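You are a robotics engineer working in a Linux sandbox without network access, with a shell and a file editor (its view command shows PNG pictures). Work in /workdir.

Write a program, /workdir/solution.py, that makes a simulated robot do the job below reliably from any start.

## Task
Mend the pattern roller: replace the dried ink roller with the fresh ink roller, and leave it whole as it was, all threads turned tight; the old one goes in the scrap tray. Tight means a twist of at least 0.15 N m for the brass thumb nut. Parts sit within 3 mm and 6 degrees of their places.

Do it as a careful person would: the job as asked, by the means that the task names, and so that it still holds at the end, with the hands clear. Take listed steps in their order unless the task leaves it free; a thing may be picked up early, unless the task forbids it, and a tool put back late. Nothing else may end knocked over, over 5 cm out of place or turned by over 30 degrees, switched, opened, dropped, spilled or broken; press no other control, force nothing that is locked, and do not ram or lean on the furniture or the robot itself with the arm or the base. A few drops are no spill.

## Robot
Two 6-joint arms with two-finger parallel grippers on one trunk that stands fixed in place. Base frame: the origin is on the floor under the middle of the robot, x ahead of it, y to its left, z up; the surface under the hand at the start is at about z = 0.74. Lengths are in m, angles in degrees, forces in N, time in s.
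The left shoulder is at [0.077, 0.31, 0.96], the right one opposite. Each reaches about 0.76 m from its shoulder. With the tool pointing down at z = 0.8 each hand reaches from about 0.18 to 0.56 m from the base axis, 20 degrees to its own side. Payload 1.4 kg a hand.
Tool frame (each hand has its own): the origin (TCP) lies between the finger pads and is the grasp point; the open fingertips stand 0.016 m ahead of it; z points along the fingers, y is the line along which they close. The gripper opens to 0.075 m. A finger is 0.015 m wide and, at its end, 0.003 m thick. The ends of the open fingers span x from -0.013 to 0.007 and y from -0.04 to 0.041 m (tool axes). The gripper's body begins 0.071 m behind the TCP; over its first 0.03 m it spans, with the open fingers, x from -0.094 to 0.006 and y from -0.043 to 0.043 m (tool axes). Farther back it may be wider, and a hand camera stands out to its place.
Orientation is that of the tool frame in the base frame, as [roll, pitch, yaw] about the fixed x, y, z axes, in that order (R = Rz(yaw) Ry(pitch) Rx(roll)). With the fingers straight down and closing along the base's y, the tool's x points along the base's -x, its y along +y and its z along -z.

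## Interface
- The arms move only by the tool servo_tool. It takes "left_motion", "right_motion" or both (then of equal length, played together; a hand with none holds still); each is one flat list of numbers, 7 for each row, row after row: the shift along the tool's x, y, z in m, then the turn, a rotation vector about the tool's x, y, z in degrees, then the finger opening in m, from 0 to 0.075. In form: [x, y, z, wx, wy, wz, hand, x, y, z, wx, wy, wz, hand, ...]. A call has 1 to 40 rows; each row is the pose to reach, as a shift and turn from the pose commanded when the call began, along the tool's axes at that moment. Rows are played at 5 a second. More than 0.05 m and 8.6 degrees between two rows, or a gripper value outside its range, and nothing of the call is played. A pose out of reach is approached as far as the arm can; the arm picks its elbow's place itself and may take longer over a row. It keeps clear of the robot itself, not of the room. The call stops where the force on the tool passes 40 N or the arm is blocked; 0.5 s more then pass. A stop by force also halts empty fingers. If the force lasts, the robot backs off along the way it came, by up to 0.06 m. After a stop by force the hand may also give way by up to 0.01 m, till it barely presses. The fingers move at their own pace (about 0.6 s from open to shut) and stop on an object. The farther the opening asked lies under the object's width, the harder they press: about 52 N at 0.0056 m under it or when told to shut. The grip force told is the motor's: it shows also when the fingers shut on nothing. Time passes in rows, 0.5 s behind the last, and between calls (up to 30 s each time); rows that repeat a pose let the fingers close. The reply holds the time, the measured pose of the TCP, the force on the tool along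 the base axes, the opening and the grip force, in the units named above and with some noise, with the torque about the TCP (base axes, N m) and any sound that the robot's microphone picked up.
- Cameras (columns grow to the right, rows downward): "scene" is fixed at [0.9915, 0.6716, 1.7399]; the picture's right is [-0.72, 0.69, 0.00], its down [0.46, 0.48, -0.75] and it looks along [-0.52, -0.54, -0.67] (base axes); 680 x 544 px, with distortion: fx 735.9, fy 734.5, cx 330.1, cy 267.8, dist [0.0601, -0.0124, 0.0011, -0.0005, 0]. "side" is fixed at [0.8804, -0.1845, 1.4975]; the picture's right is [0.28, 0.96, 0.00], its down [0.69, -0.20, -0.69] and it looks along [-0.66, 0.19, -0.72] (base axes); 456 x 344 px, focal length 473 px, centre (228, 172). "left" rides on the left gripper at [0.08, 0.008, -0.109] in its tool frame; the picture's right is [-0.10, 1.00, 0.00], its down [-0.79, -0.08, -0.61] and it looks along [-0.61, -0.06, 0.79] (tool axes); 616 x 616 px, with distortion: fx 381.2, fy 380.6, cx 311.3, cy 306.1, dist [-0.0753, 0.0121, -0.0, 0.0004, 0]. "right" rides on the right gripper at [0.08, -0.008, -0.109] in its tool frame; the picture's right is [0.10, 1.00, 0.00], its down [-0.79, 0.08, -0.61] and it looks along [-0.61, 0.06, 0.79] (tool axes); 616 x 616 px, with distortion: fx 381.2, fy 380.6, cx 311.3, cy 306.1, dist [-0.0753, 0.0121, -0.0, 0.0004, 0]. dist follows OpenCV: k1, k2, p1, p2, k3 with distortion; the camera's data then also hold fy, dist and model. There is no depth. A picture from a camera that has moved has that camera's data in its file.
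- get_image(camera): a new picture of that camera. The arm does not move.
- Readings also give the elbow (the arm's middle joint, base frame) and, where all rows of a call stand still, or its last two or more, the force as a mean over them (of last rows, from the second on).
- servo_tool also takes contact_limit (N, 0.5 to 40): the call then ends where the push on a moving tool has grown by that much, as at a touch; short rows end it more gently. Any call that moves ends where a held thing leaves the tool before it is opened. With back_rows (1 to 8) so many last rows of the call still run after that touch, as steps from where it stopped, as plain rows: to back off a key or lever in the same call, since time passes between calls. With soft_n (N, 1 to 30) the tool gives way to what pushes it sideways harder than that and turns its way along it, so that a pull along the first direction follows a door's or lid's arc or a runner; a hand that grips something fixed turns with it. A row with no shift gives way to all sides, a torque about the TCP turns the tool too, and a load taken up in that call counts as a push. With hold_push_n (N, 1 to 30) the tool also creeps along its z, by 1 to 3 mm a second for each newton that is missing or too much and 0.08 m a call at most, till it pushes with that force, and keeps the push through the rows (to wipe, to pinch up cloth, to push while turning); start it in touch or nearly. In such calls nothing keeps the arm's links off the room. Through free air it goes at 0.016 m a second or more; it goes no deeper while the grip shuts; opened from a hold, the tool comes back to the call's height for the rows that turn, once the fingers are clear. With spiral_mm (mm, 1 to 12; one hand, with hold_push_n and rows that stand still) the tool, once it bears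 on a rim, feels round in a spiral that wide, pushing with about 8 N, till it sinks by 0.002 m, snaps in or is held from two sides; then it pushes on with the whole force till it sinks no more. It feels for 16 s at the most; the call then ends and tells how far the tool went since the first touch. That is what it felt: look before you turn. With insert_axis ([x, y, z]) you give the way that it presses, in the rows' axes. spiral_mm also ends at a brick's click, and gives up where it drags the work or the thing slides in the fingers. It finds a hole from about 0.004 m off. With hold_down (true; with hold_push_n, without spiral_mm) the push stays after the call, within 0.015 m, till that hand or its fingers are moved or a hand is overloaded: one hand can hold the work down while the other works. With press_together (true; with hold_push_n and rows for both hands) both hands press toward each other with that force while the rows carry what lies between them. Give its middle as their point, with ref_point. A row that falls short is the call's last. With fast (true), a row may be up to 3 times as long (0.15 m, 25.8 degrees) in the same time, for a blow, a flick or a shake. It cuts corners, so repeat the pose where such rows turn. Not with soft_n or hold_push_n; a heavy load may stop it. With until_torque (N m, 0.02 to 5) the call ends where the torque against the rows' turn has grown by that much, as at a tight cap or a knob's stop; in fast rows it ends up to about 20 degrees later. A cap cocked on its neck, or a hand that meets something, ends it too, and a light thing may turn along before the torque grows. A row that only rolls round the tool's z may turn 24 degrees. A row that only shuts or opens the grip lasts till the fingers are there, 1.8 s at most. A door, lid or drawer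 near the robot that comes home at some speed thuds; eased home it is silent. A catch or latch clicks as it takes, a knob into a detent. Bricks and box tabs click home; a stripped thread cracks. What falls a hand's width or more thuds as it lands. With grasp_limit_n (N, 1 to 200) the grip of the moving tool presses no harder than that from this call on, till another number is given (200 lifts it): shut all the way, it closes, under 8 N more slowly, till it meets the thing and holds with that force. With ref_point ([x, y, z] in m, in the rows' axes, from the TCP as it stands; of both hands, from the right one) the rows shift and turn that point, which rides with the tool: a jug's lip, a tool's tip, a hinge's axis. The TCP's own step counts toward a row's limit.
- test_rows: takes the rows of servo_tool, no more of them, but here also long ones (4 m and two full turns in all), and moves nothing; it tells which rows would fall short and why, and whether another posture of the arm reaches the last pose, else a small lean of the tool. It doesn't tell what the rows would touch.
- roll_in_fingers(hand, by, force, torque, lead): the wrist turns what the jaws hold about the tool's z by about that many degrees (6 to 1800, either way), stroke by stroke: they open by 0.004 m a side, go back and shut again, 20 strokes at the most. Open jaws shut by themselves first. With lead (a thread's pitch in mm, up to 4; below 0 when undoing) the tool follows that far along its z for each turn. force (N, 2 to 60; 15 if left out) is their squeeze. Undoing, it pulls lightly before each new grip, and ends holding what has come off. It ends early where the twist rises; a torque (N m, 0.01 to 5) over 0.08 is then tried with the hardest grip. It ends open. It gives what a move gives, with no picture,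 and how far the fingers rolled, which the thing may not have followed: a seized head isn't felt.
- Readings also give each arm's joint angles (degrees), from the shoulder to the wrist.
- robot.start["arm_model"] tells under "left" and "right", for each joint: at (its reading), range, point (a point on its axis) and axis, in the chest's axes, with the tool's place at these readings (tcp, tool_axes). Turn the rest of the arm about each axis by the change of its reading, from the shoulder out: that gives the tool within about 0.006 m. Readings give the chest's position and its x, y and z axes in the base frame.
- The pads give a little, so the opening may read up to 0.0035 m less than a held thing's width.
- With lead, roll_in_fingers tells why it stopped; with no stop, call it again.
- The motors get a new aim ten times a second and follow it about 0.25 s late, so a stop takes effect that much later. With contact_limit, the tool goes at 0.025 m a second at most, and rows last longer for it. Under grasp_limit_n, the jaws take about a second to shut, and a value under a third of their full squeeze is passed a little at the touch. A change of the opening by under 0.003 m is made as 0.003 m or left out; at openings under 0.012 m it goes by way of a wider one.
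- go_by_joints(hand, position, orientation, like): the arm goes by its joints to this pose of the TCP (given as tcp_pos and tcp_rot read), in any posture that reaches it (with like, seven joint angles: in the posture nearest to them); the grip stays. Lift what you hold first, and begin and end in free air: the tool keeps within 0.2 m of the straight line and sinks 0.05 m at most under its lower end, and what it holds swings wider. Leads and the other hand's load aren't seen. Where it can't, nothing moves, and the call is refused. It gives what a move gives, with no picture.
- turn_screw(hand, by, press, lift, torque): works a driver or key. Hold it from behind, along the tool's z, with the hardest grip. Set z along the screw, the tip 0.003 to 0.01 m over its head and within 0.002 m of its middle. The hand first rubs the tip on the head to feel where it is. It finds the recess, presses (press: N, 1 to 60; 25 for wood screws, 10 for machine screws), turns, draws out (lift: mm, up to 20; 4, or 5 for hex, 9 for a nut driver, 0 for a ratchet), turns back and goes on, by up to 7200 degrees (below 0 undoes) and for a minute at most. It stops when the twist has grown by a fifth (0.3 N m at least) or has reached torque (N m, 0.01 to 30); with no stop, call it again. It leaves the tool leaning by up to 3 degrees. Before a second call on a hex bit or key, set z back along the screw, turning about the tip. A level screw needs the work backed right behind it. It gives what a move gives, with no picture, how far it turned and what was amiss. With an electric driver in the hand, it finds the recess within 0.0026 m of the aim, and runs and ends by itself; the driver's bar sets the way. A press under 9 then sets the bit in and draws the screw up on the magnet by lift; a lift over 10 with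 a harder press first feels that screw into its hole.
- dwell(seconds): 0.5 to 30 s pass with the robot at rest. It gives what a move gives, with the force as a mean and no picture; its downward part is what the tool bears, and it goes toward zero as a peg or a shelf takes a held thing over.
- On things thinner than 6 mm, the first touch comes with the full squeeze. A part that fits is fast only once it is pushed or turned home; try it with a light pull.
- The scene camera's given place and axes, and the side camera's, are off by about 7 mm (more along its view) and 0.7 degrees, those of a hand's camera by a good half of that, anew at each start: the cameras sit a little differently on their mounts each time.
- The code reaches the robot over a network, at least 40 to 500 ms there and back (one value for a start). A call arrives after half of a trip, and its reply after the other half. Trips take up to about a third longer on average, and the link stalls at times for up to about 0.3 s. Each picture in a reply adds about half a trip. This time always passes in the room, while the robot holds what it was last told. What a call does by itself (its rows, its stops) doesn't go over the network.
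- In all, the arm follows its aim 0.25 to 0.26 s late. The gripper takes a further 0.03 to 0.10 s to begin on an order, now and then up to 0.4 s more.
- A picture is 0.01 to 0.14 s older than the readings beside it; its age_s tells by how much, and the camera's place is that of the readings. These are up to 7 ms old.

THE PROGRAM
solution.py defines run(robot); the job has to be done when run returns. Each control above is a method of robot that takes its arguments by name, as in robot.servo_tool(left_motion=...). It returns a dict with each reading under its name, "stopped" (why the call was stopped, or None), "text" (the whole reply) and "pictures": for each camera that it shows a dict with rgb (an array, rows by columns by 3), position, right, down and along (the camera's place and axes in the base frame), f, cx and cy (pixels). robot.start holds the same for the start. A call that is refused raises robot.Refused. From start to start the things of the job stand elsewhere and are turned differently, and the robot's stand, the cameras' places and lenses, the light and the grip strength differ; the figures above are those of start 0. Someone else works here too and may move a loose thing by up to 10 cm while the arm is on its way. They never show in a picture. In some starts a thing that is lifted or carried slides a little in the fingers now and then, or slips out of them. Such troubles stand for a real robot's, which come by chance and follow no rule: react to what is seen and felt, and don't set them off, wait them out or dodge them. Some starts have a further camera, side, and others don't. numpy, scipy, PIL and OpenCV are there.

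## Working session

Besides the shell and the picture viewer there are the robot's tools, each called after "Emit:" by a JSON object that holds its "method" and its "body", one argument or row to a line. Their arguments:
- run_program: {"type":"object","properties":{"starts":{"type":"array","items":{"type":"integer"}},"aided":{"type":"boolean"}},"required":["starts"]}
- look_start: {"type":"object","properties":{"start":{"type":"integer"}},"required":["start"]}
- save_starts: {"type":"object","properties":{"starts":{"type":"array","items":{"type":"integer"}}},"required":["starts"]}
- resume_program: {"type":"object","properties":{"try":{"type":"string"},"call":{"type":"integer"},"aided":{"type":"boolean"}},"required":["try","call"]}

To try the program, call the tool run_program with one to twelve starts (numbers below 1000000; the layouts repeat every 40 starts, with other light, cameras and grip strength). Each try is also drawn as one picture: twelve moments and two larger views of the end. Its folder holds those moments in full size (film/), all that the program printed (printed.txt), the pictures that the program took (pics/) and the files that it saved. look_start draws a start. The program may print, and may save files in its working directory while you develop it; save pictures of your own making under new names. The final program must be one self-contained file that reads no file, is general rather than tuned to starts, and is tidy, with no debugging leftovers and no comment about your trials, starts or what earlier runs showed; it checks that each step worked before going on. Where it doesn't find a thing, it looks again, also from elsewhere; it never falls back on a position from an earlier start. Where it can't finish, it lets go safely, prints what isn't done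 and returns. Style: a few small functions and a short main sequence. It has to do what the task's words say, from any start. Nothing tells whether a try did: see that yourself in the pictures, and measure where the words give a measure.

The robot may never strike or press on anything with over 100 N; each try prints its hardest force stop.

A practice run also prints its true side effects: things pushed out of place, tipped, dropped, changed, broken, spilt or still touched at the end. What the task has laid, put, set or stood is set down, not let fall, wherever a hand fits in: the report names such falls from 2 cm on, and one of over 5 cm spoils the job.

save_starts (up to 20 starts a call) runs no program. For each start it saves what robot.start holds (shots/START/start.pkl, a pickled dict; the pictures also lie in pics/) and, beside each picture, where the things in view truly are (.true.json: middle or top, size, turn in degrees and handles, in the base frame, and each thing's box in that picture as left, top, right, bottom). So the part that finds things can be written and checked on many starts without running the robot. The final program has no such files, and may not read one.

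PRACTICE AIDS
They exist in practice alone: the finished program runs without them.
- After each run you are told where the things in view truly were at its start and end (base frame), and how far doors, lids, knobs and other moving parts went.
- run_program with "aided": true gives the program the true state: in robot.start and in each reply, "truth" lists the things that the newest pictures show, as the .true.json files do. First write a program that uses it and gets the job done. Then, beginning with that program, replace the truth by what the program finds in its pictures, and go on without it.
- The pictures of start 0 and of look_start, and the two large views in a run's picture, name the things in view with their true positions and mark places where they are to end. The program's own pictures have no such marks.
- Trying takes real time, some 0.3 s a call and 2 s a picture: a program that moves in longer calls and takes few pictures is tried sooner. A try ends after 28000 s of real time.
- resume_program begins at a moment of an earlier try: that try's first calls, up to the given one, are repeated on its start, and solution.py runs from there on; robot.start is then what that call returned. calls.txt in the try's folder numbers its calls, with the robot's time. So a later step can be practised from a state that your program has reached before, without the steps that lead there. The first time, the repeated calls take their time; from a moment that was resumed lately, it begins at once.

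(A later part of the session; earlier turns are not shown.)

Emit:
{"method": "run_program", "body": {
  "starts": [53,61,76,110,46,55],
  "aided": true
}}

```text
start 53: the program ran to its end; ended at 878 s after 418 calls; force stops 0; side effects: none; picture: runs/020_start53/film.png
truly, at the start (base frame, m): stamp wheel middle [0.52, 0.145, 0.77], turned -90.0 degrees; fresh ink roller middle [0.464, 0.053, 0.762], turned 66.0 degrees; side plate middle [0.52, 0.099, 0.788], turned -90.0 degrees; brass thumb nut middle [0.52, 0.057, 0.796], turned -90.0 degrees; dried ink roller middle [0.52, 0.101, 0.77], turned -90.0 degrees; roller scrap top [0.445, -0.115, 0.753], turned -90.0 degrees; scrap tray middle [0.445, -0.115, 0.761], turned -90.0 degrees; pattern roller board middle [0.46, 0.05, 0.75], turned -90.0 degrees; roller frame middle [0.52, 0.053, 0.775], turned -90.0 degrees; word stamp middle [0.62, -0.18, 0.777], turned -90.0 degrees; word stamp middle [0.62, -0.28, 0.777], turned -90.0 degrees; chipboard tag middle [0.594, -0.42, 0.8], turned -90.0 degrees
truly, at the end (base frame, m): stamp wheel middle [0.52, 0.144, 0.77], turned -90.0 degrees; fresh ink roller middle [0.52, 0.101, 0.77], turned -35.0 degrees; side plate middle [0.52, 0.099, 0.788], turned -91.0 degrees; brass thumb nut middle [0.52, 0.056, 0.796], turned 109.0 degrees; dried ink roller middle [0.444, -0.115, 0.766], turned -51.0 degrees; roller scrap top [0.445, -0.115, 0.753], turned -90.0 degrees; chipboard tag middle [0.594, -0.42, 0.8], turned -90.0 degrees; scrap tray middle [0.445, -0.115, 0.761], turned -90.0 degrees; chipboard tag middle [0.616, -0.42, 0.8], turned -90.0 degrees; chipboard tag middle [0.638, -0.42, 0.8], turned -90.0 degrees; word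 stamp middle [0.62, -0.28, 0.777], turned -90.0 degrees; tag rack middle [0.63, -0.42, 0.759], turned -90.0 degrees
truly, parts that move: tag punch lever turns from 0 (shut) to 26 (open) degrees: -0 at the start, -0 to -0 on the way, -0 at the end
The thumb nut bears a twist of 0.30 N m.
The pattern roller is mended and the dried roller lies in the scrap tray.

start 61: the program ran to its end; ended at 869 s after 494 calls; force stops 0; side effects: none; picture: runs/020_start61/film.png
truly, at the start (base frame, m): stamp wheel middle [0.52, 0.095, 0.77], turned -90.0 degrees; fresh ink roller middle [0.446, -0.058, 0.762], turned -150.0 degrees; side plate middle [0.52, 0.049, 0.788], turned -90.0 degrees; brass thumb nut middle [0.52, 0.007, 0.796], turned -90.0 degrees; dried ink roller middle [0.52, 0.051, 0.77], turned -90.0 degrees; roller scrap top [0.445, -0.165, 0.753], turned -90.0 degrees; scrap tray middle [0.445, -0.165, 0.761], turned -90.0 degrees; pattern roller board middle [0.46, 0.0, 0.75], turned -90.0 degrees; roller frame middle [0.52, 0.003, 0.775], turned -90.0 degrees; word stamp middle [0.62, -0.23, 0.777], turned -90.0 degrees; word stamp middle [0.62, -0.33, 0.777], turned -90.0 degrees; craft mat middle [0.67, 0.02, 0.741], turned -90.0 degrees; ink pad middle [0.67, 0.28, 0.748], turned -90.0 degrees
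truly, at the end (base frame, m): stamp wheel middle [0.52, 0.095, 0.77], turned -90.0 degrees; fresh ink roller middle [0.446, -0.058, 0.762], turned -150.0 degrees; side plate middle [0.431, 0.03, 0.76], turned -90.0 degrees; brass thumb nut middle [0.463, 0.113, 0.754], turned 126.0 degrees; dried ink roller middle [0.481, 0.161, 0.762], turned -89.0 degrees; roller scrap top [0.445, -0.165, 0.753], turned -90.0 degrees; scrap tray middle [0.445, -0.165, 0.761], turned -90.0 degrees; chipboard tag middle [0.594, -0.47, 0.8], turned -90.0 degrees; chipboard tag middle [0.616, -0.47, 0.8], turned -90.0 degrees; chipboard tag middle [0.638, -0.47, 0.8], turned -90.0 degrees; word stamp middle [0.62, -0.33, 0.777], turned -90.0 degrees
truly, parts that move: tag punch lever turns from 0 (shut) to 26 (open) degrees: -0 at the start, -0 to -0 on the way, -0 at the end
The thumb nut slipped out of the fingers.
Not finished: the dried roller could not be brought to its place.

start 76: the program ran to its end; ended at 986 s after 510 calls; force stops 0; side effects: none; picture: runs/020_start76/film.png
truly, at the start (base frame, m): stamp wheel middle [0.52, 0.095, 0.77], turned -90.0 degrees; fresh ink roller middle [0.463, 0.031, 0.762], turned -141.0 degrees; side plate middle [0.52, 0.049, 0.788], turned -90.0 degrees; brass thumb nut middle [0.52, 0.007, 0.796], turned -90.0 degrees; dried ink roller middle [0.52, 0.051, 0.77], turned -90.0 degrees; roller scrap top [0.445, -0.165, 0.753], turned -90.0 degrees; scrap tray middle [0.445, -0.165, 0.761], turned -90.0 degrees; pattern roller board middle [0.46, 0.0, 0.75], turned -90.0 degrees; roller frame middle [0.52, 0.003, 0.775], turned -90.0 degrees; word stamp middle [0.62, -0.23, 0.777], turned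 -90.0 degrees; word stamp middle [0.62, -0.33, 0.777], turned -90.0 degrees; ink pad middle [0.67, 0.28, 0.748], turned -90.0 degrees; craft mat middle [0.67, 0.02, 0.741], turned -90.0 degrees
truly, at the end (base frame, m): stamp wheel middle [0.521, 0.094, 0.77], turned -91.0 degrees; fresh ink roller middle [0.521, 0.05, 0.77], turned 134.0 degrees; side plate middle [0.521, 0.048, 0.788], turned -90.0 degrees; brass thumb nut middle [0.52, 0.006, 0.796], turned 48.0 degrees; dried ink roller middle [0.442, -0.172, 0.766], turned -70.0 degrees; roller scrap top [0.445, -0.166, 0.753], turned -90.0 degrees; scrap tray middle [0.445, -0.166, 0.761], turned -90.0 degrees; chipboard tag middle [0.594, -0.47, 0.8], turned -90.0 degrees; chipboard tag middle [0.616, -0.47, 0.8], turned -90.0 degrees; word stamp middle [0.62, -0.33, 0.777], turned -90.0 degrees; chipboard tag middle [0.638, -0.47, 0.8], turned -90.0 degrees; tag rack middle [0.63, -0.47, 0.759], turned -90.0 degrees
truly, parts that move: tag punch lever turns from 0 (shut) to 26 (open) degrees: -0 at the start, -0 to -0 on the way, -0 at the end
The thumb nut bears a twist of 0.31 N m.
The pattern roller is mended and the dried roller lies in the scrap tray.

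start 110: the program ran to its end; ended at 861 s after 426 calls; force stops 0; side effects: none; picture: runs/020_start110/film.png
truly, at the start (base frame, m): stamp wheel middle [0.52, 0.145, 0.77], turned -90.0 degrees; fresh ink roller middle [0.419, 0.138, 0.762], turned -160.0 degrees; side plate middle [0.52, 0.099, 0.788], turned -90.0 degrees; brass thumb nut middle [0.52, 0.057, 0.796], turned -90.0 degrees; dried ink roller middle [0.52, 0.101, 0.77], turned -90.0 degrees; roller scrap top [0.445, -0.115, 0.753], turned -90.0 degrees; pattern roller board middle [0.46, 0.05, 0.75], turned -90.0 degrees; scrap tray middle [0.445, -0.115, 0.761], turned -90.0 degrees; roller frame middle [0.52, 0.053, 0.775], turned -90.0 degrees; ink pad middle [0.67, 0.33, 0.748], turned -90.0 degrees; craft mat middle [0.67, 0.07, 0.741], turned -90.0 degrees; ink pad middle [0.67, 0.47, 0.748], turned -90.0 degrees; word stamp middle [0.62, -0.18, 0.777], turned -90.0 degrees
truly, at the end (base frame, m): stamp wheel middle [0.521, 0.145, 0.77], turned -90.0 degrees; fresh ink roller middle [0.52, 0.101, 0.77], turned -161.0 degrees; side plate middle [0.52, 0.099, 0.788], turned -91.0 degrees; brass thumb nut middle [0.52, 0.057, 0.796], turned 107.0 degrees; dried ink roller middle [0.445, -0.117, 0.766], turned -71.0 degrees; roller scrap top [0.445, -0.115, 0.753], turned -90.0 degrees; chipboard tag middle [0.594, -0.42, 0.8], turned -90.0 degrees; scrap tray middle [0.445, -0.115, 0.761], turned -90.0 degrees; tag rack middle [0.63, -0.42, 0.759], turned -90.0 degrees
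truly, parts that move: tag punch lever turns from 0 (shut) to 26 (open) degrees: -0 at the start, -0 to -0 on the way, -0 at the end
The thumb nut bears a twist of 0.30 N m.
The pattern roller is mended and the dried roller lies in the scrap tray.

start 46: the program ran to its end; ended at 878 s after 501 calls; force stops 0; side effects: none; picture: runs/020_start46/film.png
truly, at the start (base frame, m): stamp wheel middle [0.52, 0.095, 0.77], turned -90.0 degrees; fresh ink roller middle [0.419, 0.131, 0.762], turned 95.0 degrees; side plate middle [0.52, 0.049, 0.788], turned -90.0 degrees; brass thumb nut middle [0.52, 0.007, 0.796], turned -90.0 degrees; dried ink roller middle [0.52, 0.051, 0.77], turned -90.0 degrees; roller scrap top [0.445, -0.165, 0.753], turned -90.0 degrees; scrap tray middle [0.445, -0.165, 0.761], turned -90.0 degrees; pattern roller board middle [0.46, 0.0, 0.75], turned -90.0 degrees; roller frame middle [0.52, 0.003, 0.775], turned -90.0 degrees; word stamp middle [0.62, -0.23, 0.777], turned -90.0 degrees; word stamp middle [0.62, -0.33, 0.777], turned -90.0 degrees; craft mat middle [0.67, 0.02, 0.741], turned -90.0 degrees; ink pad middle [0.67, 0.28, 0.748], turned -90.0 degrees
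truly, at the end (base frame, m): stamp wheel middle [0.521, 0.095, 0.77], turned -90.0 degrees; fresh ink roller middle [0.52, 0.051, 0.77], turned 95.0 degrees; side plate middle [0.52, 0.049, 0.788], turned -91.0 degrees; brass thumb nut middle [0.52, 0.007, 0.796], turned 95.0 degrees; dried ink roller middle [0.444, -0.168, 0.766], turned -61.0 degrees; roller scrap top [0.445, -0.165, 0.753], turned -90.0 degrees; scrap tray middle [0.445, -0.165, 0.761], turned -90.0 degrees; chipboard tag middle [0.595, -0.47, 0.8], turned -90.0 degrees; chipboard tag middle [0.617, -0.47, 0.8], turned -90.0 degrees; glitter jar middle [0.47, 0.71, 0.768], turned -80.0 degrees; word stamp middle [0.62, -0.33, 0.777], turned -90.0 degrees; chipboard tag middle [0.639, -0.47, 0.8], turned -90.0 degrees
truly, parts that move: tag punch lever turns from 0 (shut) to 26 (open) degrees: -0 at the start, -0 to -0 on the way, -0 at the end
The side plate slipped out of the fingers.
The thumb nut bears a twist of 0.28 N m.
The pattern roller is mended and the dried roller lies in the scrap tray.

start 55: the program ran to its end; ended at 849 s after 440 calls; force stops 0; side effects: none; picture: runs/020_start55/film.png
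truly, at the start (base frame, m): stamp wheel middle [0.52, 0.145, 0.77], turned -90.0 degrees; fresh ink roller middle [0.457, 0.297, 0.754], turned 6.0 degrees; side plate middle [0.52, 0.099, 0.788], turned -90.0 degrees; brass thumb nut middle [0.52, 0.057, 0.796], turned -90.0 degrees; dried ink roller middle [0.52, 0.101, 0.77], turned -90.0 degrees; roller scrap top [0.445, -0.115, 0.753], turned -90.0 degrees; scrap tray middle [0.445, -0.115, 0.761], turned -90.0 degrees; pattern roller board middle [0.46, 0.05, 0.75], turned -90.0 degrees; roller frame middle [0.52, 0.053, 0.775], turned -90.0 degrees; ink pad middle [0.67, 0.33, 0.748], turned -90.0 degrees; word stamp middle [0.62, -0.18, 0.777], turned -90.0 degrees; craft mat middle [0.67, 0.07, 0.741], turned -90.0 degrees
truly, at the end (base frame, m): stamp wheel middle [0.521, 0.145, 0.77], turned -90.0 degrees; fresh ink roller middle [0.52, 0.101, 0.77], turned 14.0 degrees; side plate middle [0.52, 0.099, 0.788], turned -90.0 degrees; brass thumb nut middle [0.52, 0.056, 0.796], turned 105.0 degrees; dried ink roller middle [0.451, -0.116, 0.766], turned -89.0 degrees; roller scrap top [0.445, -0.115, 0.753], turned -90.0 degrees; chipboard tag middle [0.594, -0.42, 0.8], turned -90.0 degrees; scrap tray middle [0.445, -0.115, 0.761], turned -90.0 degrees; chipboard tag middle [0.616, -0.42, 0.8], turned -90.0 degrees; chipboard tag middle [0.638, -0.42, 0.8], turned -90.0 degrees; word stamp middle [0.62, -0.28, 0.777], turned -90.0 degrees; tag rack middle [0.63, -0.42, 0.759], turned -90.0 degrees
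truly, parts that move: tag punch lever turns from 0 (shut) to 26 (open) degrees: -0 at the start, -0 to -0 on the way, -0 at the end
The thumb nut slipped out of the fingers.
The thumb nut bears a twist of 0.28 N m.
The pattern roller is mended and the dried roller lies in the scrap tray.
```

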